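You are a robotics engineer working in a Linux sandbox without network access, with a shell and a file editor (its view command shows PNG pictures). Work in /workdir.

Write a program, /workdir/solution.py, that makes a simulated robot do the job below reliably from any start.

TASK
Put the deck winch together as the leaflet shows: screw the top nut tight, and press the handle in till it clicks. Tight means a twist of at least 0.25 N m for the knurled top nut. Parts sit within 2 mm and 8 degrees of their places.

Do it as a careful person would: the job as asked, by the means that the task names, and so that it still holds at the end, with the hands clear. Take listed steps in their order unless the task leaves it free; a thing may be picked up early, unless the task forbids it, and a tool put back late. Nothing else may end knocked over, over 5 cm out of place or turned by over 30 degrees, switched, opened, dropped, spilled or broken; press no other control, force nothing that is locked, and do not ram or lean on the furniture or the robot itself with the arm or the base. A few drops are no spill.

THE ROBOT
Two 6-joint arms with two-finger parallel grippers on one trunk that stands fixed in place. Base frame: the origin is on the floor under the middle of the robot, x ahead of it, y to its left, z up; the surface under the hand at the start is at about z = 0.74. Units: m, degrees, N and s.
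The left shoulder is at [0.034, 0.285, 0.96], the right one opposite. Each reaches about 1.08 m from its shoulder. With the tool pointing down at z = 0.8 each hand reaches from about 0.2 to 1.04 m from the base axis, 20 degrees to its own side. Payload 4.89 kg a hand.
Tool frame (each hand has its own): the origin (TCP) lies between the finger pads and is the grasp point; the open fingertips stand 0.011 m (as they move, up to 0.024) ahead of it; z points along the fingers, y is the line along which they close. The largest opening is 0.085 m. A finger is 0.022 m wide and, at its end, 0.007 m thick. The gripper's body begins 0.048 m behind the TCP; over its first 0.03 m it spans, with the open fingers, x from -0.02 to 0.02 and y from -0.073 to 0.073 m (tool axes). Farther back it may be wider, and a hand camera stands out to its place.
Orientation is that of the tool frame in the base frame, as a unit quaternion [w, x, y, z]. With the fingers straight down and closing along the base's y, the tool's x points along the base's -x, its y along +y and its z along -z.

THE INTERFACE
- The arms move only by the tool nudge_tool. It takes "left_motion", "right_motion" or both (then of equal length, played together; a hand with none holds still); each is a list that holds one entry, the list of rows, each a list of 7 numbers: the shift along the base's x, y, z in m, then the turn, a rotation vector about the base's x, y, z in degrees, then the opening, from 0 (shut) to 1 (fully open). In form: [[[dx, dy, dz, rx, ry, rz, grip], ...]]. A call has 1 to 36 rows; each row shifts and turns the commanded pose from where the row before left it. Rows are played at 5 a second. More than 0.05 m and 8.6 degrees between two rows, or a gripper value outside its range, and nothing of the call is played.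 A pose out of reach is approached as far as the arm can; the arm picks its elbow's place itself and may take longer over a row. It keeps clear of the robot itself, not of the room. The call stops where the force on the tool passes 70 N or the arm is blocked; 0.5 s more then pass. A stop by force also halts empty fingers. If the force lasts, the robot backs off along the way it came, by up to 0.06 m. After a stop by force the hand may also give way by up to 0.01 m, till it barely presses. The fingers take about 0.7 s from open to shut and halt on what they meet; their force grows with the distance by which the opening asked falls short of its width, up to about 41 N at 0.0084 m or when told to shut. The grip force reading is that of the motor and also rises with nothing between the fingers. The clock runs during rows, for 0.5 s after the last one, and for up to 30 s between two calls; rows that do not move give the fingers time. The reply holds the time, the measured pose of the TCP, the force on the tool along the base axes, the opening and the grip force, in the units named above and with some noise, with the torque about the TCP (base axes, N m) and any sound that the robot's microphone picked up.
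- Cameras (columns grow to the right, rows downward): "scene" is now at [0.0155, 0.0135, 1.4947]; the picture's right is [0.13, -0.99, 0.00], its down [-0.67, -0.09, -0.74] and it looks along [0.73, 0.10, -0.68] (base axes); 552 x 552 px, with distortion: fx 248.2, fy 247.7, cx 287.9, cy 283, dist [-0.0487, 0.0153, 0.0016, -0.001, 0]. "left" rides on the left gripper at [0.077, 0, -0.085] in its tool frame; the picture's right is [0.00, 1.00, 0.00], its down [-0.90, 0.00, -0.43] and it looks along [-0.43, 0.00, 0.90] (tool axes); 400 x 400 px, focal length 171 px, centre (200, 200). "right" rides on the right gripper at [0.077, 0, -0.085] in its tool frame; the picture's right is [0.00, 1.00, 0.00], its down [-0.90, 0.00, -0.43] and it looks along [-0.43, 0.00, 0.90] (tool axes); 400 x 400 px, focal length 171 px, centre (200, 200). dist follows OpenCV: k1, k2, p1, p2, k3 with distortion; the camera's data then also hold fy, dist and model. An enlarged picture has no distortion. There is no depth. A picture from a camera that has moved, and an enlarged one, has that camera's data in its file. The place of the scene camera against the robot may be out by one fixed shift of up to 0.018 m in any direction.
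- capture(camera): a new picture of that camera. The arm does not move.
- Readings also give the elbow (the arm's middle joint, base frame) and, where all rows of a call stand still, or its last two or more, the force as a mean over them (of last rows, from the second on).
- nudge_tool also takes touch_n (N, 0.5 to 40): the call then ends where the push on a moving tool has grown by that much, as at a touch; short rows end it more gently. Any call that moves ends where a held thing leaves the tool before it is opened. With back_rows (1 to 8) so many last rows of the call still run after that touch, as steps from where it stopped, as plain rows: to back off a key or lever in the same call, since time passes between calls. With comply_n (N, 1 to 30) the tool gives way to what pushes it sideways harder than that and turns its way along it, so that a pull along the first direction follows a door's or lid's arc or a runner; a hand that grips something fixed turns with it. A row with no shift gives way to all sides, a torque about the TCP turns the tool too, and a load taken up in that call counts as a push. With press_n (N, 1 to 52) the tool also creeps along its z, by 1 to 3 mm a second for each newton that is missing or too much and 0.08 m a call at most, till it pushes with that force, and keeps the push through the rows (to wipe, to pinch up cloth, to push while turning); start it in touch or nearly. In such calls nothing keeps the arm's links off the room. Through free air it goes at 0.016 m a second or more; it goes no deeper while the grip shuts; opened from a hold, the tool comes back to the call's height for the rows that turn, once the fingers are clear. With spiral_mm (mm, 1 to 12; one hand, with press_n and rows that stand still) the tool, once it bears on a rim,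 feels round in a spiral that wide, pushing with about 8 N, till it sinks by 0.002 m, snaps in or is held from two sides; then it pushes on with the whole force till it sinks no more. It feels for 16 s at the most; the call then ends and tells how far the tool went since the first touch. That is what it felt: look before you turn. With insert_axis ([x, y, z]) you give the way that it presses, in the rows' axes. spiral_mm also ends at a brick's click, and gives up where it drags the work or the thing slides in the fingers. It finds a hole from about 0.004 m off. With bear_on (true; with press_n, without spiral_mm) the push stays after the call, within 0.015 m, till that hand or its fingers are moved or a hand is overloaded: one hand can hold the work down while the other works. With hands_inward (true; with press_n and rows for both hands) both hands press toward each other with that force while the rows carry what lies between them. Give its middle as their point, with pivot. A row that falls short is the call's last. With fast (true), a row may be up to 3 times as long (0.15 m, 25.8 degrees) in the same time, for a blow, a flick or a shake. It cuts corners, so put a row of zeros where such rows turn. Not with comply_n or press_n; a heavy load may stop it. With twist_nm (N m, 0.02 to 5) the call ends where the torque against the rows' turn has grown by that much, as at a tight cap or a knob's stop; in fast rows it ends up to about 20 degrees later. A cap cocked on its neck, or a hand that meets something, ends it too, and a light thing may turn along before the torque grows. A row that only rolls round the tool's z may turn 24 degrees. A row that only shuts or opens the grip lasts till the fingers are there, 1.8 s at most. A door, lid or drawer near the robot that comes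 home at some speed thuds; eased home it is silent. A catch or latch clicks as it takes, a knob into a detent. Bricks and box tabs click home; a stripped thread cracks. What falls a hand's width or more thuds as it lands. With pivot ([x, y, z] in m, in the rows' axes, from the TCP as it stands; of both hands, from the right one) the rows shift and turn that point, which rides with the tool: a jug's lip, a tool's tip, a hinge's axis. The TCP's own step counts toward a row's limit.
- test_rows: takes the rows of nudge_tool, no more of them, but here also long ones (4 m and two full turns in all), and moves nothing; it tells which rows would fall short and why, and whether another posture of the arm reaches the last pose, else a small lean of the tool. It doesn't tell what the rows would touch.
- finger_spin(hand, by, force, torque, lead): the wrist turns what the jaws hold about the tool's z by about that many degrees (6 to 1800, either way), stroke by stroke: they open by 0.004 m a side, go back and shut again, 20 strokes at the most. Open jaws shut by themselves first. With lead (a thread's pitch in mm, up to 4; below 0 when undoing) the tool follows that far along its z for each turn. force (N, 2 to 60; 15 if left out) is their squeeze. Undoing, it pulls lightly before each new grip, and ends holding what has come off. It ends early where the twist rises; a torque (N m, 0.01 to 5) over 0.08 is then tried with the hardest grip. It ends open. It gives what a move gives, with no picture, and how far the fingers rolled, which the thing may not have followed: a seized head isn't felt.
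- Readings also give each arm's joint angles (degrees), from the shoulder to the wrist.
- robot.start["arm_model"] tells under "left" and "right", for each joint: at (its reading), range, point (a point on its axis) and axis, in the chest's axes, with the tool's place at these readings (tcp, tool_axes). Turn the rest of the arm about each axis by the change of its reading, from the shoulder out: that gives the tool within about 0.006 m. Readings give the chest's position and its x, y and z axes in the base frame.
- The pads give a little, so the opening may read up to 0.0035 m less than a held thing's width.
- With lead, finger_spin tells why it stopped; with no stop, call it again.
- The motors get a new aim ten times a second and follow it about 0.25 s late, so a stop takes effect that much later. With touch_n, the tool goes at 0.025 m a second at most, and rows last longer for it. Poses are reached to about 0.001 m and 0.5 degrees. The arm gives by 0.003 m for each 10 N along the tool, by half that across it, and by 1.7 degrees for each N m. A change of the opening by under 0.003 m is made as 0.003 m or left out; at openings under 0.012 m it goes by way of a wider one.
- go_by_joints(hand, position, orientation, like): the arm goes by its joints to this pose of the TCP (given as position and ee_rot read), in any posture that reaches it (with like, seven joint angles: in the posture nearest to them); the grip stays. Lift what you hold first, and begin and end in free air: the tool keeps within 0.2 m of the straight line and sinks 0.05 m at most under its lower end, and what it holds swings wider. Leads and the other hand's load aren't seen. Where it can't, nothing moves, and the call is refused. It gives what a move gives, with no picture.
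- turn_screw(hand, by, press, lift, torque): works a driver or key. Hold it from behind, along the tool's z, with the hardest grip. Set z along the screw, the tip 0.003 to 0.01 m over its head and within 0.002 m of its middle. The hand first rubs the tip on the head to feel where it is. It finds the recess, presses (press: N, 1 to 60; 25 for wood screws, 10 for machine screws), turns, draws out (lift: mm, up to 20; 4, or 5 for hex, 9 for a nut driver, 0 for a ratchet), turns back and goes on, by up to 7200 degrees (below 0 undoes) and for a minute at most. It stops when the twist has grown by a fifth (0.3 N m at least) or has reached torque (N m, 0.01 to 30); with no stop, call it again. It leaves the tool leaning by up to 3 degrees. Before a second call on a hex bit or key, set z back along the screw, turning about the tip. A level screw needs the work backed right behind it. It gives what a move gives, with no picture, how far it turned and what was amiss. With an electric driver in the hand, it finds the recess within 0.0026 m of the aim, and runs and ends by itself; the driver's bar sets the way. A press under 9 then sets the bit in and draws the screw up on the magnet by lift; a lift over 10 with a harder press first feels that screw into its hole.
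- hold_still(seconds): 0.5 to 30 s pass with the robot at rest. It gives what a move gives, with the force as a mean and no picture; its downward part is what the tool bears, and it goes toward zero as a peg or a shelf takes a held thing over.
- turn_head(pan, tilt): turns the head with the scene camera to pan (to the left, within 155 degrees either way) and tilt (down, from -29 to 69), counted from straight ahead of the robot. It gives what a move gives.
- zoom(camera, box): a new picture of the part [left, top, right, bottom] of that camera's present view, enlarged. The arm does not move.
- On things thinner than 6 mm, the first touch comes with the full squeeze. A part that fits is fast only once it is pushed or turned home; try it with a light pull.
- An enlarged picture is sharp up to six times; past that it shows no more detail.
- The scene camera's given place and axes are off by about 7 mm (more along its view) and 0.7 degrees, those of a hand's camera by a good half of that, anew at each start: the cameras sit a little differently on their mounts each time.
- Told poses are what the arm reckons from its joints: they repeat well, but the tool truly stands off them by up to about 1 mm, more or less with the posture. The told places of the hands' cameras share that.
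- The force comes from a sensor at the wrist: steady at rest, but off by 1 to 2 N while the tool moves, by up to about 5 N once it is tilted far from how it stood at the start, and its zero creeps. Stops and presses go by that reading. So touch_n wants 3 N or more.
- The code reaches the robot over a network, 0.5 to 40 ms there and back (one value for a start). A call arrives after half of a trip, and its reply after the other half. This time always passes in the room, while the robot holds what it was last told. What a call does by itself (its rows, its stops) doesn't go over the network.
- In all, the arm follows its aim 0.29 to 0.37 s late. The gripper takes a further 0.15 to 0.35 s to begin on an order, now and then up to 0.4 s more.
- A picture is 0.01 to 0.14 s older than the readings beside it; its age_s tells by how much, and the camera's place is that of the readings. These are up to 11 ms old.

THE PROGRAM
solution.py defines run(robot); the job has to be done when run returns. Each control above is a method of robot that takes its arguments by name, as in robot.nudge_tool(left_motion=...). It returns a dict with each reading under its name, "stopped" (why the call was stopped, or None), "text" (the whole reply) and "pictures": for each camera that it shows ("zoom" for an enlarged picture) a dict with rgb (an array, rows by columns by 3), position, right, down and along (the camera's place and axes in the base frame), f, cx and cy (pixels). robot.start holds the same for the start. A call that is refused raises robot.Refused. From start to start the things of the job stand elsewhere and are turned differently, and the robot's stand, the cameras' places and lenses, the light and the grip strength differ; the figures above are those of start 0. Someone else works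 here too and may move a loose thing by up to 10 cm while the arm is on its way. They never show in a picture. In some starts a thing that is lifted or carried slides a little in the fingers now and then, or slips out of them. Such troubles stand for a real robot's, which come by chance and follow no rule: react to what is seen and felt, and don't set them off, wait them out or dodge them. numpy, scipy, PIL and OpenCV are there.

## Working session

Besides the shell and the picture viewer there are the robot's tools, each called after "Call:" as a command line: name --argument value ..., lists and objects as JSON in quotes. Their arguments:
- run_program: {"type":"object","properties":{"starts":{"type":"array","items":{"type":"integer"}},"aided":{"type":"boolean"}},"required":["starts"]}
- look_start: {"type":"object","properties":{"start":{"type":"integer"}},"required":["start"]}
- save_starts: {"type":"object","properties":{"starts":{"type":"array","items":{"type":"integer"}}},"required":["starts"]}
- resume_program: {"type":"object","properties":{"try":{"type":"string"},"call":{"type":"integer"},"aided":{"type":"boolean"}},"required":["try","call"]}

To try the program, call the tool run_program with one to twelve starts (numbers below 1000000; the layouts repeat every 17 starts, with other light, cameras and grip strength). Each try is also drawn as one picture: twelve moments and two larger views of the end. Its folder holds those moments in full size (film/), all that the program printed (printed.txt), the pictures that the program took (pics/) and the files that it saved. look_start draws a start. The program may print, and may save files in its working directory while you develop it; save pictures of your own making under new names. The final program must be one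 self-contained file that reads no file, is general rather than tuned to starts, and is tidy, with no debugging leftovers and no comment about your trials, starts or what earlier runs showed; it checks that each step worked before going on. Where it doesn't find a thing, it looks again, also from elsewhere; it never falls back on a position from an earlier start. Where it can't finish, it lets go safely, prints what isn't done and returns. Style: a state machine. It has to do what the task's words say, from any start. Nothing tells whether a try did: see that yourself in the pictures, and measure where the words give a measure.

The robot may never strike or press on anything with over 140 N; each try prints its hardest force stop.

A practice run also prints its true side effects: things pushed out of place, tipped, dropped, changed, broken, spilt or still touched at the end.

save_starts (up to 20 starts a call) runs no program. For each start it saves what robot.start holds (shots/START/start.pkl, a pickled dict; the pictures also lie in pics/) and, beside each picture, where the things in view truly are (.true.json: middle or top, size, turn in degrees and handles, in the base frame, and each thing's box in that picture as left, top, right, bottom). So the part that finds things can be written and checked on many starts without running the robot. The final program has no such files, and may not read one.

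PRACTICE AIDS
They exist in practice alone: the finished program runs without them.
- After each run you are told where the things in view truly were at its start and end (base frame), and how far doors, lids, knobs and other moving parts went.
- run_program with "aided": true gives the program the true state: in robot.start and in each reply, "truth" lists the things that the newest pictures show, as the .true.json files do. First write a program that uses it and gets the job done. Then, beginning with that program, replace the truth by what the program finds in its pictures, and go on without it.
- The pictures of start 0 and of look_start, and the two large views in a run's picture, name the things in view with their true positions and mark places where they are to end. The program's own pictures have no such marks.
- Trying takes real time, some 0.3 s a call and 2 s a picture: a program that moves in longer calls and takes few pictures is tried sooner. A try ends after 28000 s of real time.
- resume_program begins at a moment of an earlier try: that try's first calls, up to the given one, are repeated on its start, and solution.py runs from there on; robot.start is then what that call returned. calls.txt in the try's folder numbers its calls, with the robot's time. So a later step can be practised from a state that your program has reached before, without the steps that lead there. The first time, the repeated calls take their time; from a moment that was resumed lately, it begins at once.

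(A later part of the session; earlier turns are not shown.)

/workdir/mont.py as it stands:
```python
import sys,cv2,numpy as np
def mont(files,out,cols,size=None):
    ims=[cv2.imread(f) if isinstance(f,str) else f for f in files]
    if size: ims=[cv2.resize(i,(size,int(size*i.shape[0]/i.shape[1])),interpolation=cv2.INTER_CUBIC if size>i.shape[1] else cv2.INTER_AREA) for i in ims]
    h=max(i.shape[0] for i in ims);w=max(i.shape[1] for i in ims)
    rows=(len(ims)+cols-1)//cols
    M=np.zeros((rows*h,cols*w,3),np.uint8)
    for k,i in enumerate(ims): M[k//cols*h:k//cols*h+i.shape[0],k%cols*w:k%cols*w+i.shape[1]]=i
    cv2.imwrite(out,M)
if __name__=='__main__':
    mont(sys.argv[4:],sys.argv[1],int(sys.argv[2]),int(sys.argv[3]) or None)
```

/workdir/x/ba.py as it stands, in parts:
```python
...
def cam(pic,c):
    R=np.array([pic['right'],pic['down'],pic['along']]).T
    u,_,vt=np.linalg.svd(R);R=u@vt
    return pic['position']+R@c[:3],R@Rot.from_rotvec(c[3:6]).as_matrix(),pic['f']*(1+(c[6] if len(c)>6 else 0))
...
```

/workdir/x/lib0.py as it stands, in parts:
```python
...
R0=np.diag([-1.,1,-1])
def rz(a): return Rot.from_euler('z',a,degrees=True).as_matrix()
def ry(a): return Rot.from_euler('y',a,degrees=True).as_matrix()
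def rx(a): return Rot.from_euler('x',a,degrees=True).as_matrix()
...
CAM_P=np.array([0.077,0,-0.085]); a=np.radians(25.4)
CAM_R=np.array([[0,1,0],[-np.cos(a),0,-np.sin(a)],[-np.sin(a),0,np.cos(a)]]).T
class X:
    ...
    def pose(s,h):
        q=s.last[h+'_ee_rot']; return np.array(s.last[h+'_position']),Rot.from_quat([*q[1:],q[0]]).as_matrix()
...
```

```bash
cd /workdir; python3 - <<'E'
import pickle
for s in(0,8):
    L=pickle.load(open(f'runs/006_start{s}/log.pkl','rb'))
    for l in L[:22]:
        r=l['read'];print(s,l['tag'][:8],l['h'],r['t'],r['left_position'],r['left_joint angles'],r['right_position'])
E
```

```text
0 scene scene 4.0 [0.3997, 0.4701, 1.1005] [-31.6, -24.5, 0.0, 115.1, 90.6, 89.8, -31.5] [0.3999, -0.47, 1.0999]
0 scene scene 4.0 [0.3997, 0.4701, 1.1005] [-31.6, -24.5, 0.0, 115.1, 90.6, 89.8, -31.5] [0.3999, -0.47, 1.0999]
0 tile left 7.4 [0.7137, 0.3805, 1.1047] [-8.4, 20.5, 0.0, 71.1, 91.6, 89.8, -8.4] [0.3998, -0.47, 1.0999]
0 tile left 10.3 [0.8916, 0.3801, 1.101] [-6.4, 60.8, 0.0, 2.7, 63.5, 90.3, -6.4] [0.3999, -0.47, 1.0999]
0 tile left 12.1 [0.8915, 0.3549, 1.1] [-4.7, 61.6, 0.0, 1.2, 63.0, 90.2, -4.7] [0.3999, -0.47, 1.0999]
0 tile left 15.3 [0.7142, 0.1201, 1.105] [14.0, 30.5, 0.0, 56.5, 87.0, 90.2, 14.0] [0.3997, -0.4701, 1.0999]
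0 cal left 18.1 [0.8215, 0.0339, 1.0609] [17.8, 64.7, 0.0, 1.2, 66.1, 89.8, 17.9] [0.3999, -0.47, 1.0999]
0 cal left 21.2 [0.6911, 0.0005, 0.9071] [27.8, 35.2, 0.0, 91.8, 154.0, 103.6, 24.3] [0.3997, -0.4701, 1.0999]
0 cal left 25.2 [0.789, 0.0941, 0.9221] [6.9, 42.1, 0.0, 68.7, 113.9, 65.0, -82.3] [0.3999, -0.47, 1.0999]
0 cal left 28.8 [0.7818, -0.0031, 0.9675] [21.2, 51.8, 0.0, 40.1, 92.0, 90.1, -138.7] [0.3999, -0.47, 1.0999]
0 cal left 31.8 [0.7958, -0.0148, 0.9828] [24.0, 69.5, 0.0, 2.5, 66.9, 98.5, -88.0] [0.3999, -0.47, 1.0999]
0 cal left 35.8 [0.79, -0.0224, 0.9676] [25.1, 63.7, 0.0, 16.8, 76.1, 100.3, -175.3] [0.3999, -0.47, 1.0999]
0 gear axl left 38.4 [0.7891, -0.0225, 0.9676] [25.2, 63.4, 0.0, 17.5, 76.4, 100.3, -175.3] [0.3999, -0.47, 1.0999]
0 winch pa left 40.2 [0.7883, -0.024, 0.9677] [25.4, 63.8, 0.0, 16.6, 75.8, 100.8, -175.5] [0.3999, -0.47, 1.0999]
0 knurled  left 42.0 [0.7883, -0.024, 0.9677] [25.4, 63.8, 0.0, 16.6, 75.8, 100.8, -175.5] [0.3999, -0.47, 1.0999]
0 knurled  left 43.8 [0.7874, -0.0241, 0.9676] [25.4, 63.5, 0.0, 17.3, 76.1, 100.8, -175.5] [0.3999, -0.47, 1.0999]
0 tile right 48.0 [0.7856, -0.0234, 0.9678] [25.6, 63.3, 0.0, 17.7, 76.0, 101.2, -175.3] [0.7136, -0.3799, 1.1052]
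0 tile right 50.8 [0.7855, -0.0234, 0.9678] [25.5, 63.2, 0.0, 17.7, 76.0, 101.2, -175.3] [0.8921, -0.3804, 1.1006]
0 tile right 52.7 [0.7853, -0.0235, 0.9677] [25.6, 63.3, 0.0, 17.7, 76.0, 101.2, -175.3] [0.8921, -0.3555, 1.1002]
0 tile right 55.7 [0.7853, -0.0234, 0.9677] [25.6, 63.2, 0.0, 17.7, 76.0, 101.2, -175.3] [0.759, -0.1803, 1.1037]
0 cal right 57.5 [0.7853, -0.0234, 0.9677] [25.6, 63.2, 0.0, 17.7, 76.0, 101.2, -175.3] [0.759, -0.1803, 1.1038]
0 cal right 59.3 [0.7853, -0.0234, 0.9677] [25.6, 63.2, 0.0, 17.7, 76.0, 101.2, -175.3] [0.759, -0.1803, 1.1038]
8 scene scene 4.6 [0.4001, 0.4702, 1.1001] [-31.3, -24.4, 0.0, 115.1, 90.8, 90.1, -31.4] [0.3995, -0.469, 1.0998]
8 scene scene 4.6 [0.4001, 0.4702, 1.1001] [-31.3, -24.4, 0.0, 115.1, 90.8, 90.1, -31.4] [0.3995, -0.469, 1.0998]
8 tile left 7.4 [0.6071, 0.4253, 1.1047] [-14.7, 5.4, 0.0, 89.9, 95.4, 90.1, -14.8] [0.3996, -0.4699, 1.1]
8 tile left 9.9 [0.8047, 0.4248, 1.1012] [-10.8, 34.7, 0.0, 50.3, 85.0, 89.8, -10.5] [0.3996, -0.4699, 1.1]
8 tile left 12.9 [0.8039, 0.1652, 1.1018] [9.1, 42.9, 0.0, 36.5, 79.5, 90.0, 8.9] [0.3995, -0.4698, 1.1001]
8 tile left 15.5 [0.6078, 0.1655, 1.1039] [12.1, 13.5, 0.0, 80.5, 93.7, 89.9, 12.4] [0.3995, -0.4697, 1.1001]
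8 cal left 18.2 [0.7581, 0.0444, 1.0458] [18.6, 42.9, 0.0, 44.8, 87.8, 90.1, 18.4] [0.3995, -0.4697, 1.1001]
8 cal left 21.0 [0.5854, 0.0454, 0.9074] [28.7, 23.5, 0.0, 111.7, 162.0, 103.9, 25.4] [0.3995, -0.4697, 1.1001]
8 cal left 25.0 [0.6841, 0.1389, 0.9215] [4.1, 27.6, 0.0, 93.1, 122.8, 65.0, -85.2] [0.3995, -0.4697, 1.1001]
8 cal left 28.6 [0.6753, 0.0417, 0.968] [20.9, 33.2, 0.0, 72.4, 105.5, 90.1, -138.9] [0.3995, -0.4697, 1.1001]
8 cal left 32.9 [0.7098, 0.0142, 1.0035] [24.6, 56.1, 0.0, 24.3, 62.3, 98.5, -24.0] [0.3995, -0.4698, 1.1001]
8 cal left 38.0 [0.6799, 0.0154, 0.9531] [25.8, 38.6, 0.0, 65.5, 101.5, 99.4, 105.7] [0.3995, -0.4697, 1.1001]
8 winch pa left 43.9 [0.7046, 0.44, 0.9439] [-13.6, 24.2, 0.0, 90.2, 114.4, 90.4, -13.6] [0.3996, -0.4696, 1.1001]
8 gear axl left 47.2 [0.6306, 0.0943, 0.9476] [17.9, 25.4, 0.0, 87.7, 113.2, 89.8, 18.0] [0.3996, -0.4697, 1.1001]
8 knurled  left 50.2 [0.8715, 0.0589, 0.94] [15.3, 66.3, 0.0, 16.2, 82.5, 89.8, 15.3] [0.3995, -0.4697, 1.1001]
8 knurled  left 52.6 [0.7202, 0.0593, 0.9445] [19.6, 34.4, 0.0, 77.2, 121.0, 93.6, 19.0] [0.3994, -0.4697, 1.1001]
8 gear axl left 55.5 [0.8963, 0.0803, 0.9469] [13.7, 70.6, 0.0, 7.2, 79.9, 90.4, 13.5] [0.3995, -0.4697, 1.1001]
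8 winch pa left 57.5 [0.9009, 0.1311, 0.9436] [10.3, 67.7, 0.0, 12.9, 80.4, 90.0, 10.7] [0.3996, -0.4696, 1.1001]
8 tile right 64.5 [0.4006, 0.47, 1.1003] [-31.2, -24.3, 0.0, 115.1, 90.9, 90.2, -31.4] [0.6082, -0.3351, 1.1045]
8 tile right 67.1 [0.4006, 0.4702, 1.1003] [-31.2, -24.3, 0.0, 115.1, 90.9, 90.2, -31.4] [0.8038, -0.3349, 1.1017]
8 tile right 70.0 [0.4006, 0.47, 1.1003] [-31.2, -24.3, 0.0, 115.1, 90.9, 90.2, -31.4] [0.805, -0.0754, 1.1012]
8 tile right 72.6 [0.4006, 0.4697, 1.1004] [-31.1, -24.3, 0.0, 115.1, 90.9, 90.2, -31.3] [0.6078, -0.075, 1.1051]
```

View /workdir/runs/006_start8/film.png

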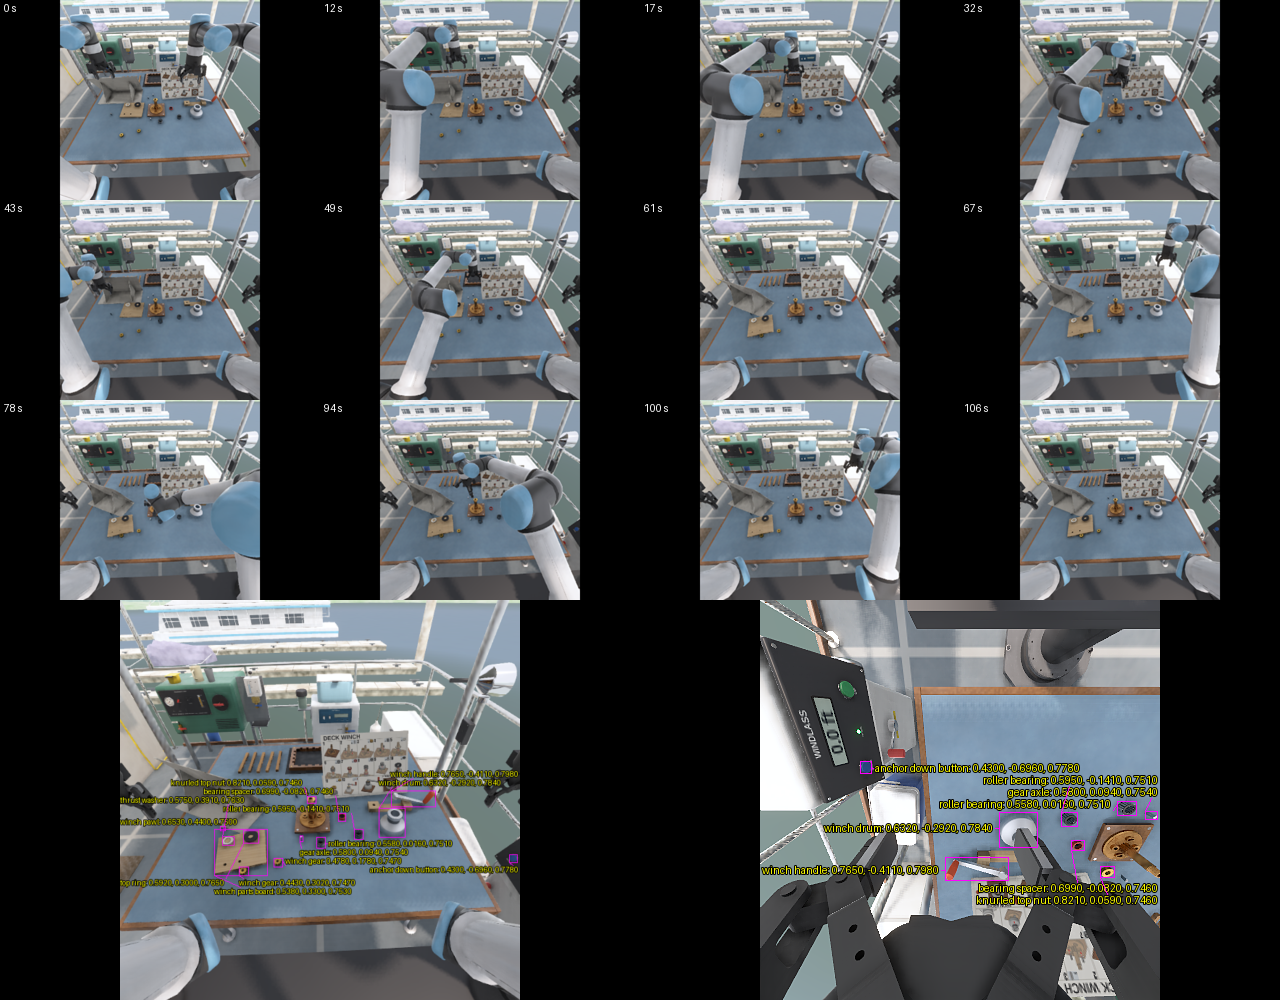

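```bash
cd /workdir
python3 - <<'E'
import pickle,cv2
from mont import mont
ims=[]
for s in(8,3):
    L=pickle.load(open(f'runs/006_start{s}/log.pkl','rb'))
    for i,l in enumerate(L):
        if (s==8 and l['tag'] in('scene','tile','winch handle')) or (s==3 and l['tag'] in('winch handle','scene')):
            im=l['pic']['rgb'][:,:,::-1].copy(); cv2.putText(im,f"{s}:{i} {l['tag']}",(3,14),0,0.45,(0,255,255),1); ims.append(im)
mont(ims,'v/a.png',4,400)
E
```

```text
(no output)
```

View /workdir/v/a.png

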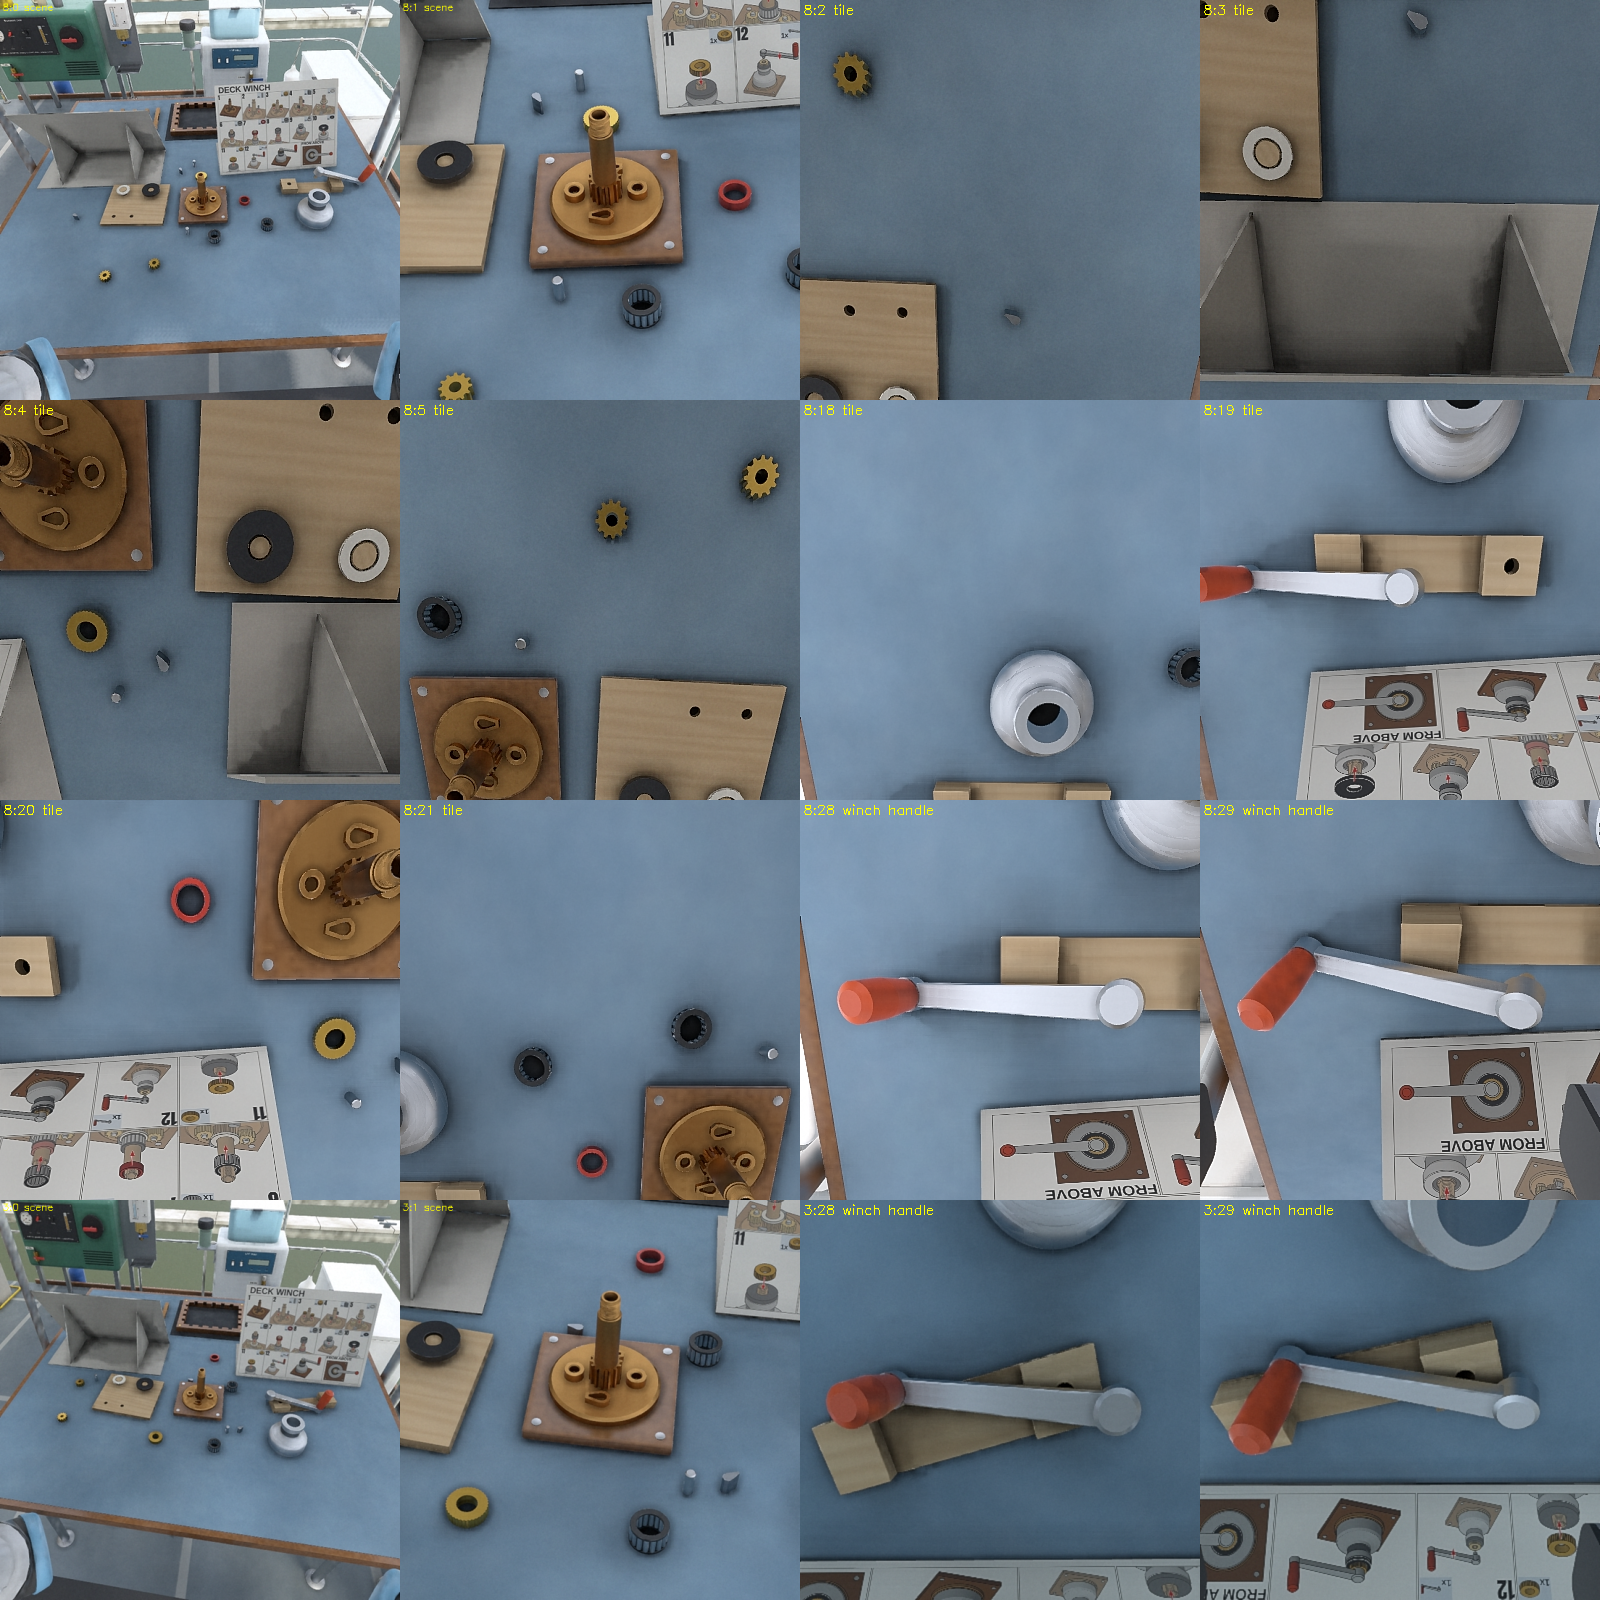

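```bash
cd /workdir; mkdir -p src; cat > x/k1.py <<'E'
import pickle,numpy as np
from ba import *
from lib0 import *
for s in (1,3,8):
  L=pickle.load(open(f'runs/006_start{s}/log.pkl','rb'))
  for h,sg in(('left',1),('right',-1)):
    M=[];D=[]
    for l in L:
        if l['h']!=h: continue
        q=l['read'][h+'_ee_rot'];R=Rot.from_quat([*q[1:],q[0]]).as_matrix();p,Rc,_=cam(l['pic'],np.zeros(6))
        M.append(np.r_[R.T@(p-l['read'][h+'_position'])*1e3,Rot.from_matrix(CAM_R.T@R.T@Rc).as_rotvec(degrees=True)])
        j=l['read'][h+'_joint angles']; Z=rz(-sg*j[0]); G=Z@ry(j[1]+j[3]-j[4]); Rt=G@rx(sg*(j[5]-90))@rz(sg*j[6])@R0
        P=np.array([.06,.42*sg,.96])+Z@ry(j[1])@[0,0,.425]+Z@ry(j[1]+j[3])@[0,0,.392]+G@[.1,-sg*.134,0]+Rt@[0,0,.242]
        D.append(np.r_[(P-l['read'][h+'_position'])*1e3,Rot.from_matrix(Rt@R.T).as_rotvec(degrees=True)])
    print(s,h,np.mean(M,0),np.std(M,0)); print('   fk',np.mean(D,0),np.std(D,0))
E
python3 x/k1.py
```

```text
1 left [ 75.9914   0.024  -84.4869  -0.0609  -0.0365   0.0593] [1.1282 0.6122 0.2527 0.0508 0.0564 0.0473]
   fk [ 0.0392 -0.0182 -0.0101 -0.0064  0.0058 -0.0188] [0.2202 0.2507 0.3628 0.0389 0.0575 0.0302]
1 right [ 76.6385   0.1617 -85.3827  -0.077   -0.0355   0.0118] [0.2594 0.2533 0.1595 0.0433 0.0381 0.0582]
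   fk [-0.068  -0.1068  0.0386  0.0003  0.0201  0.015 ] [0.2506 0.3815 0.4653 0.0506 0.0642 0.0534]
3 left [ 76.2808  -0.4188 -84.5931  -0.1143  -0.0318  -0.015 ] [0.4799 0.5082 0.1961 0.0335 0.0262 0.0475]
   fk [-0.0096 -0.0995 -0.0066 -0.0047  0.0203  0.0023] [0.2324 0.2661 0.4466 0.0437 0.0565 0.0349]
3 right [ 76.6293   0.0096 -85.0632  -0.0916  -0.0554   0.0036] [0.1493 0.2324 0.0808 0.0496 0.0353 0.0398]
   fk [ 0.0712 -0.119   0.0869 -0.007  -0.0092 -0.0124] [0.28   0.4774 0.4582 0.0397 0.0515 0.045 ]
8 left [ 77.5095  -0.5348 -84.5598  -0.1066   0.0053   0.0625] [0.6595 0.48   0.1866 0.0402 0.0502 0.0431]
   fk [-0.0202 -0.1442 -0.1119  0.0087  0.0039 -0.0104] [0.2729 0.2579 0.4723 0.0614 0.0625 0.0755]
8 right [ 76.7918  -0.2334 -85.2098  -0.0923  -0.0139   0.0584] [0.2652 0.2549 0.1135 0.0323 0.0325 0.051 ]
   fk [ 0.0081 -0.1258  0.0573  0.0219  0.0109 -0.0175] [0.2606 0.292  0.5037 0.0485 0.0638 0.057 ]
```

```bash
cd /workdir; cat > x/k2.py <<'E'
import pickle,numpy as np
from ba import *
from lib0 import *
np.set_printoptions(precision=2)
for s,h in ((1,'left'),(8,'left'),(3,'right')):
    L=pickle.load(open(f'runs/006_start{s}/log.pkl','rb'))
    print(s,h)
    for l in L:
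        if l['h']!=h: continue
        q=l['read'][h+'_ee_rot'];R=Rot.from_quat([*q[1:],q[0]]).as_matrix();p,Rc,_=cam(l['pic'],np.zeros(6))
        d=p-l['read'][h+'_position']-R@CAM_P
        print(d*1e3,R.T@d*1e3,l['read'][h+'_joint angles'])
E
python3 x/k2.py
```

```text
1 left
[ 1.8  -0.48 -0.3 ] [-1.8  -0.48  0.3 ] [0.5, 22.6, 0.0, 68.2, 90.8, 90.1, 0.4]
[ 1.94 -0.4  -0.09] [-1.94 -0.4   0.1 ] [0.4, 61.4, 0.0, 1.2, 62.8, 90.0, 0.4]
[ 1.75 -0.1  -0.53] [-1.74 -0.1   0.54] [1.2, 59.8, 0.0, 4.8, 65.2, 90.0, 1.2]
[ 1.5  -0.29 -0.5 ] [-1.5  -0.29  0.5 ] [21.3, 38.9, 0.0, 42.9, 81.8, 89.8, 21.4]
[ 1.7  -0.69 -0.9 ] [-1.7  -0.69  0.9 ] [22.9, 63.0, 0.0, 1.5, 64.6, 89.8, 23.0]
[ 1.95 -0.29 -0.1 ] [-1.63 -0.3   1.07] [35.0, 42.7, 0.0, 77.8, 145.9, 106.8, 31.4]
[ 1.48 -0.7  -0.32] [-0.5   1.48  0.58] [14.3, 47.6, 0.0, 59.8, 113.8, 65.8, -74.4]
[ 1.05 -0.2  -0.37] [0.92 0.54 0.38] [27.3, 71.2, 0.0, 2.4, 74.1, 89.9, -132.7]
[ 1.05 -0.2  -0.37] [0.92 0.54 0.38] [27.3, 71.2, 0.0, 2.4, 74.1, 89.9, -132.7]
[ 1.19 -0.61 -0.37] [1.03 0.85 0.38] [27.5, 69.9, 0.0, 5.2, 75.4, 90.4, -140.2]
[ 1.56 -0.5  -0.31] [-1.56 -0.5   0.3 ] [3.5, 28.1, 0.0, 83.5, 111.4, 90.0, 3.5]
[ 1.76 -0.1  -0.51] [-1.76 -0.1   0.5 ] [14.7, 37.9, 0.0, 68.9, 106.6, 89.9, 14.7]
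[ 1.95 -0.26 -0.4 ] [-1.85 -0.25  0.74] [19.6, 17.2, 0.0, 103.4, 130.2, 93.3, 19.3]
8 left
[-0.63 -0.94 -0.25] [ 0.63 -0.94  0.24] [-14.7, 5.4, 0.0, 89.9, 95.4, 90.1, -14.8]
[-0.9  -0.88 -0.5 ] [ 0.91 -0.87  0.5 ] [-10.8, 34.7, 0.0, 50.3, 85.0, 89.8, -10.5]
[-0.93 -0.51 -0.45] [ 0.93 -0.51  0.44] [9.1, 42.9, 0.0, 36.5, 79.5, 90.0, 8.9]
[-0.54 -0.61 -0.21] [ 0.54 -0.61  0.21] [12.1, 13.5, 0.0, 80.5, 93.7, 89.9, 12.4]
[-0.93 -0.81 -0.65] [ 0.93 -0.81  0.64] [18.6, 42.9, 0.0, 44.8, 87.8, 90.1, 18.4]
[-0.41 -0.7  -0.38] [ 0.54 -0.7   0.12] [28.7, 23.5, 0.0, 111.7, 162.0, 103.9, 25.4]
[-1.22 -0.96 -0.37] [-0.71 -1.23  0.74] [4.1, 27.6, 0.0, 93.1, 122.8, 65.0, -85.2]
[-1.2  -0.55 -0.55] [-1.31  0.1   0.55] [20.9, 33.2, 0.0, 72.4, 105.5, 90.1, -138.9]
[-0.72 -0.66 -0.3 ] [-0.14 -0.98  0.26] [24.6, 56.1, 0.0, 24.3, 62.3, 98.5, -24.0]
[-0.96 -0.15 -0.46] [0.4  0.92 0.4 ] [25.8, 38.6, 0.0, 65.5, 101.5, 99.4, 105.7]
[-1.17 -0.27 -0.45] [ 1.17 -0.27  0.45] [-13.6, 24.2, 0.0, 90.2, 114.4, 90.4, -13.6]
[-0.97 -0.39 -0.55] [ 0.97 -0.38  0.56] [17.9, 25.4, 0.0, 87.7, 113.2, 89.8, 18.0]
[-1.07 -0.59 -0.35] [ 1.07 -0.58  0.36] [15.3, 66.3, 0.0, 16.2, 82.5, 89.8, 15.3]
[-0.59 -0.63 -0.38] [ 0.64 -0.63  0.27] [19.6, 34.4, 0.0, 77.2, 121.0, 93.6, 19.0]
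[-0.93 -0.59 -0.51] [ 0.94 -0.59  0.48] [13.7, 70.6, 0.0, 7.2, 79.9, 90.4, 13.5]
[-0.64 -0.49 -0.81] [ 0.64 -0.48  0.81] [10.3, 67.7, 0.0, 12.9, 80.4, 90.0, 10.7]
3 right
[0.5 0.1 0.1] [-0.5  0.1 -0.1] [-3.3, 10.4, 0.0, 84.2, 94.6, 90.0, -3.3]
[ 0.4 -0.2 -0. ] [-0.4 -0.2  0. ] [-2.5, 40.8, 0.0, 40.1, 81.0, 90.0, -2.5]
[0.61 0.1  0.06] [-0.61  0.1  -0.06] [13.5, 61.5, 0.0, 1.1, 62.9, 90.1, 13.5]
[0.33 0.03 0.25] [-0.33  0.03 -0.25] [20.7, 24.1, 0.0, 66.0, 90.0, 90.0, 20.7]
[0.17 0.21 0.06] [-0.17  0.21 -0.05] [24.5, 65.2, 0.0, 2.2, 67.7, 89.8, 24.5]
[0.46 0.07 0.23] [-0.52  0.07  0.03] [36.3, 33.1, 0.0, 94.9, 153.0, 107.4, 32.3]
[0.51 0.43 0.21] [-0.48 -0.51 -0.  ] [12.7, 35.5, 0.0, 81.0, 122.3, 65.5, -75.9]
[-0.18  0.42 -0.05] [-0.31 -0.33  0.05] [27.5, 45.3, 0.0, 52.0, 97.5, 89.8, -132.5]
[ 0.13  0.44 -0.07] [-0.43 -0.16 -0.04] [30.5, 69.0, 0.0, 1.9, 60.9, 99.0, -62.4]
[0.46 0.05 0.16] [-0.06  0.46 -0.15] [31.7, 53.2, 0.0, 39.3, 89.0, 99.5, 111.8]
[0.16 0.08 0.09] [-0.16  0.08 -0.09] [20.8, 34.0, 0.0, 74.2, 107.9, 90.1, 21.0]
[ 0.41  0.08 -0.04] [-0.41  0.08  0.04] [17.6, 32.3, 0.0, 77.7, 110.2, 90.2, 17.7]
[0.33 0.15 0.15] [-0.33  0.15 -0.15] [2.8, 38.0, 0.0, 55.0, 92.8, 90.0, 2.9]
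[0.44 0.07 0.23] [-0.48  0.07 -0.11] [3.9, 12.3, 0.0, 106.6, 134.0, 90.6, 3.5]
```

```bash
cd /workdir; cat > src/a_geometry.py <<'E'
"""Puts the deck winch together, part by part, in the order of its leaflet.

Every thing on the bench has a small 3-D model. The models are fitted to the pictures to
find the things, and the same models keep the arms clear of them. A state machine at the
end of the file fetches each part, seats it and looks whether it sits.
Units: m, degrees and N; the outlines of the models are written in mm.
"""
import itertools
from dataclasses import dataclass
from functools import cached_property

import cv2
import numpy as np
from scipy.optimize import least_squares
from scipy.spatial.transform import Rotation

MM = 0.001
X, Y, Z = np.eye(3)
TABLE = 0.74


# ---------------------------------------------------------------- poses

def pose(rotation=np.eye(3), position=(0, 0, 0)):
    matrix = np.eye(4)
    matrix[:3, :3], matrix[:3, 3] = rotation, position
    return matrix


def shift(vector):
    return pose(position=vector)


def turn(vector):
    """The pose that turns by a rotation vector in degrees."""
    return pose(cv2.Rodrigues(np.radians(np.asarray(vector, float)))[0])


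def turn_about(point, vector):
    return shift(point) @ turn(vector) @ shift(-np.asarray(point))


def turn_between(first, second):
    """The rotation vector (degrees, base axes) that takes one pose's axes to another's."""
    return Rotation.from_matrix(second[:3, :3] @ first[:3, :3].T).as_rotvec(degrees=True)


def inverse(frame):
    return pose(frame[:3, :3].T, -frame[:3, 3] @ frame[:3, :3])


def carry(frame, points):
    """Points given in a frame, told in the frame's parent."""
    return np.asarray(points) @ frame[:3, :3].T + frame[:3, 3]


def within(frame, points):
    """Points given in a frame's parent, told in the frame."""
    return (np.asarray(points) - frame[:3, 3]) @ frame[:3, :3]


def length(vectors):
    return np.linalg.norm(vectors, axis=-1)


def unit(vectors):
    return vectors / np.maximum(length(vectors), 1e-12)[..., None]


def angle(first, second):
    return np.degrees(np.arccos(np.clip(unit(first) @ unit(second), -1, 1)))


def heading(vector):
    return np.degrees(np.arctan2(vector[1], vector[0]))


def wrap(degrees, period=360):
    return (degrees + period / 2) % period - period / 2


def ramp(values, zero, one):
    return np.clip((values - zero) / (one - zero), 0, 1)

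E
cat > x/ba3.py <<'E'
import sys,pickle
sys.path[:0]=['.','src']
from a_geometry import *
from mont import mont
np.set_printoptions(precision=2,suppress=True,linewidth=170)
MOUNT=shift([.077,0,-.085])@turn(-25.4*Y)@turn(90*Z)
def tool(l):
    p=l['pic'];R=Rotation.from_matrix(np.array([p['right'],p['down'],p['along']]).T).as_matrix()
    return pose(R@MOUNT[:3,:3].T,l['read'][l['h']+'_position'])
def cam(l,c):
    T=tool(l)
    if len(c)>6: T=turn_about(T[:3,3],[*c[6:8],0])@T
    return T@shift(c[:3]*MM)@MOUNT@turn(c[3:6])
def proj(l,c,P):
    v=within(cam(l,c),P);p=l['pic']; return p['f']*v[...,:2]/v[...,2:]+[p['cx']-.5,p['cy']-.5]
def back(l,c,uv,z):
    p=l['pic'];C=cam(l,c);d=C[:3,:3]@np.r_[(np.array(uv)-[p['cx']-.5,p['cy']-.5])/p['f'],1];return C[:3,3]+d*(z-C[2,3])/d[2]
def ortho(l,c,O,U,V,half,res):
    g=np.arange(-half,half+res/2,res); a,b=np.meshgrid(g,g)
    uv=proj(l,c,np.array(O)+a[...,None]*np.array(U)+b[...,None]*np.array(V)).astype(np.float32)
    return cv2.remap(l['pic']['rgb'],uv[...,0],uv[...,1],cv2.INTER_CUBIC)
def screw(l,c,P,reach=.03):
    res=.0004; im=np.log(ortho(l,c,P,X,Y,reach+.01,res).astype(np.float32)+20); pale=im[...,2]-im[...,0]
    g=np.arange(-22,23)*res/MM; a,b=np.meshgrid(g,g); r=np.hypot(a,b); th=np.arctan2(b,a)
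    f=lambda k:cv2.filter2D(pale,-1,(k/k.sum()).astype(np.float32))
    s=f(r<4)-np.max([f((r>6)&(r<8.5)&(np.cos(th-t)>.86)) for t in np.arange(8)*np.pi/4],0)
    s=s[22:-22,22:-22]; i,j=np.unravel_index(s.argmax(),s.shape)
    if s.max()<.2: return
    w=pale[i:i+45,j:j+45]; hi,lo=np.median(w[r<4]),np.median(w[(r>6.5)&(r<8.5)])
    w=ramp(w,lo+.3*(hi-lo),lo+.7*(hi-lo))*(r<7.5)
    o=(np.array([j,i])+22)*res-reach-.01+np.array([(w*a).sum(),(w*b).sum()])/w.sum()*MM
    return proj(l,c,P+[*o,0]),np.sqrt(w.sum()/np.pi)*res/MM,s.max()
SC=np.array([[62,62,15.3],[62,-62,15.3],[-62,-62,15.3],[-62,62,15.3]])*MM
def S(b): return carry(shift(b[:3]*MM)@turn(b[3]*Z),SC)
def calib(L,b0,n=8,verbose=False):
    obs=[(l,k,*o) for l in L for k,P in enumerate(S(b0)) if (o:=screw(l,np.zeros(6),P))]
    f=lambda x:np.concatenate([(proj(l,x[4:],S(x)[k])-u) for l,k,u,_,_ in obs])
    r=least_squares(f,np.r_[b0,np.zeros(n)],loss='soft_l1',f_scale=.5)
    if verbose: print(len(obs),r.x,'rms',np.sqrt(np.mean(r.fun**2)).round(2),'sd',np.sqrt(np.diag(np.linalg.pinv(r.jac.T@r.jac)))*.25, np.percentile([o[3] for o in obs],[0,50,100]))
    return r.x
if __name__=='__main__':
    L=pickle.load(open('runs/004_start0/log.pkl','rb'))
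    for n in(6,8):
        x=calib(L[:10],np.array([790,0,740,0.]),n,1)
    for s in(1,3,8):
        L=pickle.load(open(f'runs/006_start{s}/log.pkl','rb'))
        w=[t for t in L[0]['all'] if t['name']=='thrust washer'][0]['centre']; b0=np.array({1:[790,-100,740,0.],3:[740,50,740,0.],8:[690,50,740,0.]}[s])
        for h in('left','right'):
            print(s,h)
            for n in(6,8): calib([l for l in L if l['h']==h and l['tag']=='cal'],b0,n,1)
E
python3 x/ba3.py
```

```text
30 [789.3   -1.31 739.48  -0.15  -1.15   6.3    5.27   0.01   0.29  -0.12] rms 0.39 sd [0.03 0.04 0.23 0.05 0.31 0.31 0.29 0.05 0.06 0.04] [5.33 5.45 5.66]
30 [790.47  -1.18 739.93  -0.14  -2.17   7.19   4.77   0.18   0.15  -0.2    0.02  -0.28] rms 0.32 sd [0.21 0.19 0.22 0.05 0.34 0.32 0.27 0.06 0.06 0.04 0.04 0.05] [5.33 5.45 5.66]
1 left
24 [790.39 -99.39 740.33  -0.32  -3.08   3.47  -4.95   0.09  -0.1    0.46] rms 0.18 sd [0.08 0.05 0.35 0.15 0.36 0.27 0.44 0.06 0.07 0.14] [5.15 5.29 5.44]
24 [789.98 -99.46 740.26  -0.31  -2.71   3.28  -4.8    0.02  -0.06   0.47  -0.02   0.1 ] rms 0.17 sd [0.21 0.19 0.35 0.15 0.42 0.37 0.44 0.07 0.08 0.13 0.05 0.05] [5.15 5.29 5.44]
1 right
24 [789.87 -99.99 738.89  -0.11  -1.48  -0.58  10.27  -0.29  -0.25   0.19] rms 0.17 sd [0.04 0.03 0.18 0.07 0.25 0.32 0.24 0.04 0.07 0.05] [5.28 5.47 5.63]
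24 [790.01 -99.64 738.94  -0.04  -1.7   -0.52  10.2   -0.24  -0.24   0.11   0.09  -0.04] rms 0.15 sd [0.17 0.17 0.18 0.08 0.31 0.34 0.26 0.06 0.07 0.06 0.04 0.05] [5.28 5.47 5.63]
3 left
21 [740.05  49.74 738.94  -0.05  -1.6    1.06   2.15  -0.29   0.59  -0.24] rms 0.16 sd [0.05 0.05 0.17 0.06 0.3  0.34 0.26 0.05 0.07 0.05] [5.21 5.33 5.45]
21 [739.78  49.95 738.83  -0.01  -1.26   1.09   2.32  -0.35   0.59  -0.27   0.05   0.08] rms 0.15 sd [0.2  0.2  0.19 0.07 0.37 0.37 0.29 0.07 0.07 0.05 0.05 0.05] [5.21 5.33 5.45]
3 right
20 [740.    49.76 739.76   0.12   3.38   2.93   6.48   0.05  -0.02  -0.32] rms 0.21 sd [0.04 0.06 0.24 0.09 0.33 0.41 0.33 0.06 0.08 0.07] [5.3  5.45 5.7 ]
20 [739.6   50.25 739.64   0.14   3.7    3.36   6.69  -0.01  -0.09  -0.37   0.12   0.1 ] rms 0.17 sd [0.24 0.21 0.22 0.1  0.38 0.44 0.33 0.07 0.09 0.08 0.05 0.06] [5.3  5.45 5.7 ]
8 left
24 [691.    50.01 739.49  -0.07  -3.13   4.39   3.1   -0.62  -0.04  -0.25] rms 0.36 sd [0.04 0.04 0.21 0.06 0.32 0.3  0.25 0.05 0.06 0.04] [5.08 5.18 5.33]
24 [689.94  49.51 739.02  -0.03  -1.85   3.43   3.85  -0.87   0.13  -0.22  -0.13   0.28] rms 0.27 sd [0.21 0.21 0.19 0.06 0.37 0.34 0.25 0.07 0.07 0.05 0.05 0.05] [5.08 5.18 5.33]
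8 right
24 [689.01  51.01 739.03   0.18   0.09   4.12  -3.55   0.35  -0.24  -0.25] rms 0.25 sd [0.05 0.04 0.2  0.07 0.3  0.34 0.27 0.05 0.07 0.05] [5.02 5.14 5.31]
24 [689.36  50.88 739.11   0.2   -0.28   3.81  -3.76   0.42  -0.18  -0.25  -0.03  -0.09] rms 0.24 sd [0.2  0.2  0.2  0.08 0.36 0.38 0.28 0.06 0.07 0.06 0.05 0.05] [5.02 5.14 5.31]
```

```bash
cd /workdir; cat > x/ba4.py <<'E'
import ba3
from ba3 import *
def fk(j,sg):
    Zt=shift([.06,.42*sg,.96])@turn(-sg*j[0]*Z)
    return Zt@turn(j[1]*Y)@shift(.425*Z)@turn(j[2]*Y)@shift(.392*Z)@turn(-j[3]*Y)@shift([.1,-sg*.134,0])@turn(sg*(j[4]-90)*X)@turn(sg*j[5]*Z)@turn(180*Y)@shift(.242*Z)
def projm(l,c,P,mode):
    T=tool(l);p=l['pic'];f=p['f']
    if 'j' in mode:
        j=np.delete(l['read'][l['h']+'_joint angles'],2);sg=1 if l['h']=='left' else -1
        T=fk(j+np.r_[0,c[6:10],0],sg)@inverse(fk(j,sg))@T
    if 't' in mode: T=turn_about(T[:3,3],[*c[6:8],0])@T
    if 'f' in mode: f=f*(1+c[10]/100)
    if 'c' in mode: T=shift(c[11]*(p['position']-(T@MOUNT)[:3,3]))@T
    v=within(T@shift(c[:3]*MM)@MOUNT@turn(c[3:6]),P); return f*v[...,:2]/v[...,2:]+[p['cx']-.5,p['cy']-.5]
sets=[(pickle.load(open('runs/004_start0/log.pkl','rb'))[:10],[790,0,740,0.])]
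for s in(1,3,8):
    L=pickle.load(open(f'runs/006_start{s}/log.pkl','rb'))
    for h in('left','right'): sets.append(([l for l in L if l['h']==h and l['tag']=='cal'],{1:[790,-100,740,0.],3:[740,50,740,0.],8:[690,50,740,0.]}[s]))
for L,b0 in sets:
    b0=np.array(b0);obs=[(l,k,*o) for l in L for k,P in enumerate(S(b0)) if (o:=screw(l,np.zeros(6),P))]
    print()
    for mode in('','t','j','f','c','tf'):
        f=lambda x:np.concatenate([(projm(l,x[4:],S(x)[k],mode)-u) for l,k,u,_,_ in obs]+[x[10:14]*.2/.3,x[14:]*.05])
        r=least_squares(f,np.r_[b0,np.zeros(12)]); print(mode.ljust(3),np.sqrt(np.mean(r.fun[:-6]**2)).round(3),r.x)
E
python3 x/ba4.py
```

```text
    0.392 [789.3   -1.31 739.47  -0.15  -1.13   6.21   5.33   0.     0.3   -0.11   0.     0.     0.     0.     0.     0.  ]
t   0.317 [790.37  -1.21 739.89  -0.15  -2.04   7.08   4.84   0.16   0.17  -0.19   0.01  -0.26   0.     0.     0.     0.  ]
j   0.209 [790.79   0.26 738.22  -0.05  -1.64   8.03   5.25   0.1    0.04  -0.33   0.11  -0.     0.16   0.23   0.     0.  ]
f   0.381 [789.3   -1.29 739.72  -0.13  -1.82   6.1    6.44   0.     0.33  -0.12   0.     0.     0.     0.    -0.55   0.  ]
c   0.344 [789.35  -2.74 739.76  -0.12  -1.14   6.93   4.55   0.05   0.21  -0.18   0.     0.     0.     0.     0.     0.95]
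tf  0.305 [790.35  -1.28 740.1   -0.13  -2.67   6.93   5.86   0.16   0.2   -0.19  -0.01  -0.25   0.     0.    -0.49   0.  ]

    0.184 [790.38 -99.39 740.35  -0.33  -3.08   3.47  -4.97   0.09  -0.1    0.47   0.     0.     0.     0.     0.     0.  ]
t   0.165 [789.99 -99.44 740.27  -0.3   -2.71   3.27  -4.82   0.02  -0.06   0.46  -0.01   0.1    0.     0.     0.     0.  ]
j   0.129 [791.05 -99.8  737.68  -0.15  -2.36   3.36  -4.19   0.02  -0.02   0.31   0.22  -0.14   0.05  -0.03   0.     0.  ]
f   0.183 [790.38 -99.39 740.37  -0.31  -3.15   3.43  -4.82   0.09  -0.09   0.46   0.     0.     0.     0.    -0.07   0.  ]
c   0.13 [791.81 -99.73 739.95  -0.23  -2.48   3.42  -4.88   0.06  -0.04   0.39  -0.     0.     0.     0.     0.     0.93]
tf  0.165 [789.98 -99.44 740.25  -0.31  -2.63   3.31  -4.97   0.02  -0.07   0.47  -0.01   0.11  -0.     0.     0.07   0.  ]

    0.173 [789.87 -99.99 738.89  -0.11  -1.47  -0.57  10.27  -0.29  -0.25   0.19   0.     0.     0.     0.     0.     0.  ]
t   0.151 [790.02 -99.65 738.94  -0.04  -1.69  -0.53  10.19  -0.24  -0.24   0.11   0.09  -0.04   0.     0.     0.     0.  ]
j   0.16 [790.1  -99.65 738.19  -0.09  -1.7   -0.45  10.19  -0.24  -0.26   0.16   0.06  -0.     0.07  -0.03   0.     0.  ]
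f   0.166 [789.87 -99.99 738.94  -0.11  -1.7   -0.59  11.04  -0.32  -0.25   0.19   0.     0.     0.     0.    -0.31   0.  ]
c   0.172 [ 789.86 -100.    738.8    -0.12   -1.48   -0.58   10.33   -0.29   -0.25    0.19    0.      0.      0.      0.      0.     -0.08]
tf  0.137 [790.12 -99.65 739.04  -0.02  -2.13  -0.63  11.17  -0.26  -0.22   0.1    0.09  -0.07   0.     0.    -0.43   0.  ]

    0.16 [740.04  49.73 738.94  -0.05  -1.6    1.11   2.14  -0.29   0.58  -0.24   0.     0.     0.     0.     0.     0.  ]
t   0.146 [739.79  49.95 738.84  -0.01  -1.27   1.1    2.31  -0.35   0.59  -0.28   0.05   0.07   0.     0.     0.     0.  ]
j   0.128 [739.78  49.78 739.6   -0.01  -1.36   0.91   2.13  -0.34   0.62  -0.27  -0.03  -0.03  -0.09  -0.01   0.     0.  ]
f   0.16 [740.05  49.73 738.94  -0.05  -1.55   1.1    1.99  -0.28   0.58  -0.25   0.     0.     0.     0.     0.06   0.  ]
c   0.156 [740.28  49.53 738.91  -0.07  -1.49   1.37   2.11  -0.29   0.54  -0.23   0.     0.     0.     0.     0.     0.31]
tf  0.145 [739.77  49.94 738.82  -0.01  -1.12   1.06   1.94  -0.35   0.6   -0.28   0.05   0.08   0.     0.     0.14   0.  ]

    0.213 [740.    49.76 739.75   0.12   3.43   2.92   6.46   0.05  -0.02  -0.32   0.     0.     0.     0.     0.     0.  ]
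t   0.166 [739.59  50.26 739.65   0.14   3.7    3.35   6.67  -0.01  -0.09  -0.37   0.12   0.11   0.     0.     0.     0.  ]
j   0.163 [740.15  50.4  738.11   0.01   3.17   3.63   5.9    0.09  -0.16  -0.26   0.21  -0.08   0.07  -0.06   0.     0.  ]
f   0.209 [740.    49.76 739.77   0.14   3.18   2.87   7.4    0.01  -0.01  -0.33   0.     0.     0.     0.    -0.35   0.  ]
c   0.169 [740.23  49.8  739.58  -0.01   4.19   3.73   6.98  -0.06  -0.18  -0.24   0.     0.     0.     0.     0.     0.6 ]
tf  0.165 [739.65  50.27 739.68   0.16   3.5    3.28   7.14  -0.01  -0.08  -0.39   0.12   0.09   0.     0.    -0.19   0.  ]

    0.361 [691.01  50.03 739.38  -0.07  -2.94   4.34   3.18  -0.66  -0.03  -0.25   0.     0.     0.     0.     0.     0.  ]
t   0.268 [690.02  49.56 739.03  -0.03  -1.92   3.45   3.81  -0.86   0.13  -0.21  -0.12   0.26   0.     0.     0.     0.  ]
j   0.166 [689.55  49.17 739.27  -0.09  -2.51   3.27   3.08  -0.74   0.13  -0.15  -0.01   0.03  -0.1   -0.16   0.     0.  ]
f   0.345 [691.    50.02 739.46  -0.08  -3.45   4.39   4.86  -0.71  -0.04  -0.24   0.     0.     0.     0.    -0.66   0.  ]
c   0.327 [691.85  50.53 739.58   0.06  -3.36   3.53   3.23  -0.64   0.13  -0.33   0.     0.     0.     0.     0.    -0.8 ]
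tf  0.264 [690.09  49.55 739.09  -0.04  -2.25   3.51   4.61  -0.87   0.12  -0.2   -0.12   0.24   0.     0.    -0.33   0.  ]

    0.248 [689.01  51.03 739.     0.17   0.19   4.09  -3.53   0.33  -0.24  -0.24   0.     0.     0.     0.     0.     0.  ]
t   0.239 [689.3   50.92 739.1    0.19  -0.12   3.83  -3.73   0.39  -0.19  -0.24  -0.03  -0.08   0.     0.     0.     0.  ]
j   0.143 [689.84  50.28 739.3    0.12   0.15   3.41  -3.54   0.33  -0.14  -0.14   0.    -0.04   0.     0.12   0.     0.  ]
f   0.248 [689.01  51.03 739.01   0.17   0.11   4.08  -3.23   0.32  -0.24  -0.24   0.     0.     0.     0.    -0.11   0.  ]
c   0.137 [688.96  50.83 740.03  -0.09   0.55   4.7   -4.05   0.3   -0.36  -0.     0.     0.     0.     0.     0.     1.08]
tf  0.235 [689.36  50.91 739.16   0.21  -0.42   3.74  -2.99   0.38  -0.17  -0.24  -0.03  -0.1    0.     0.    -0.3    0.  ]
```

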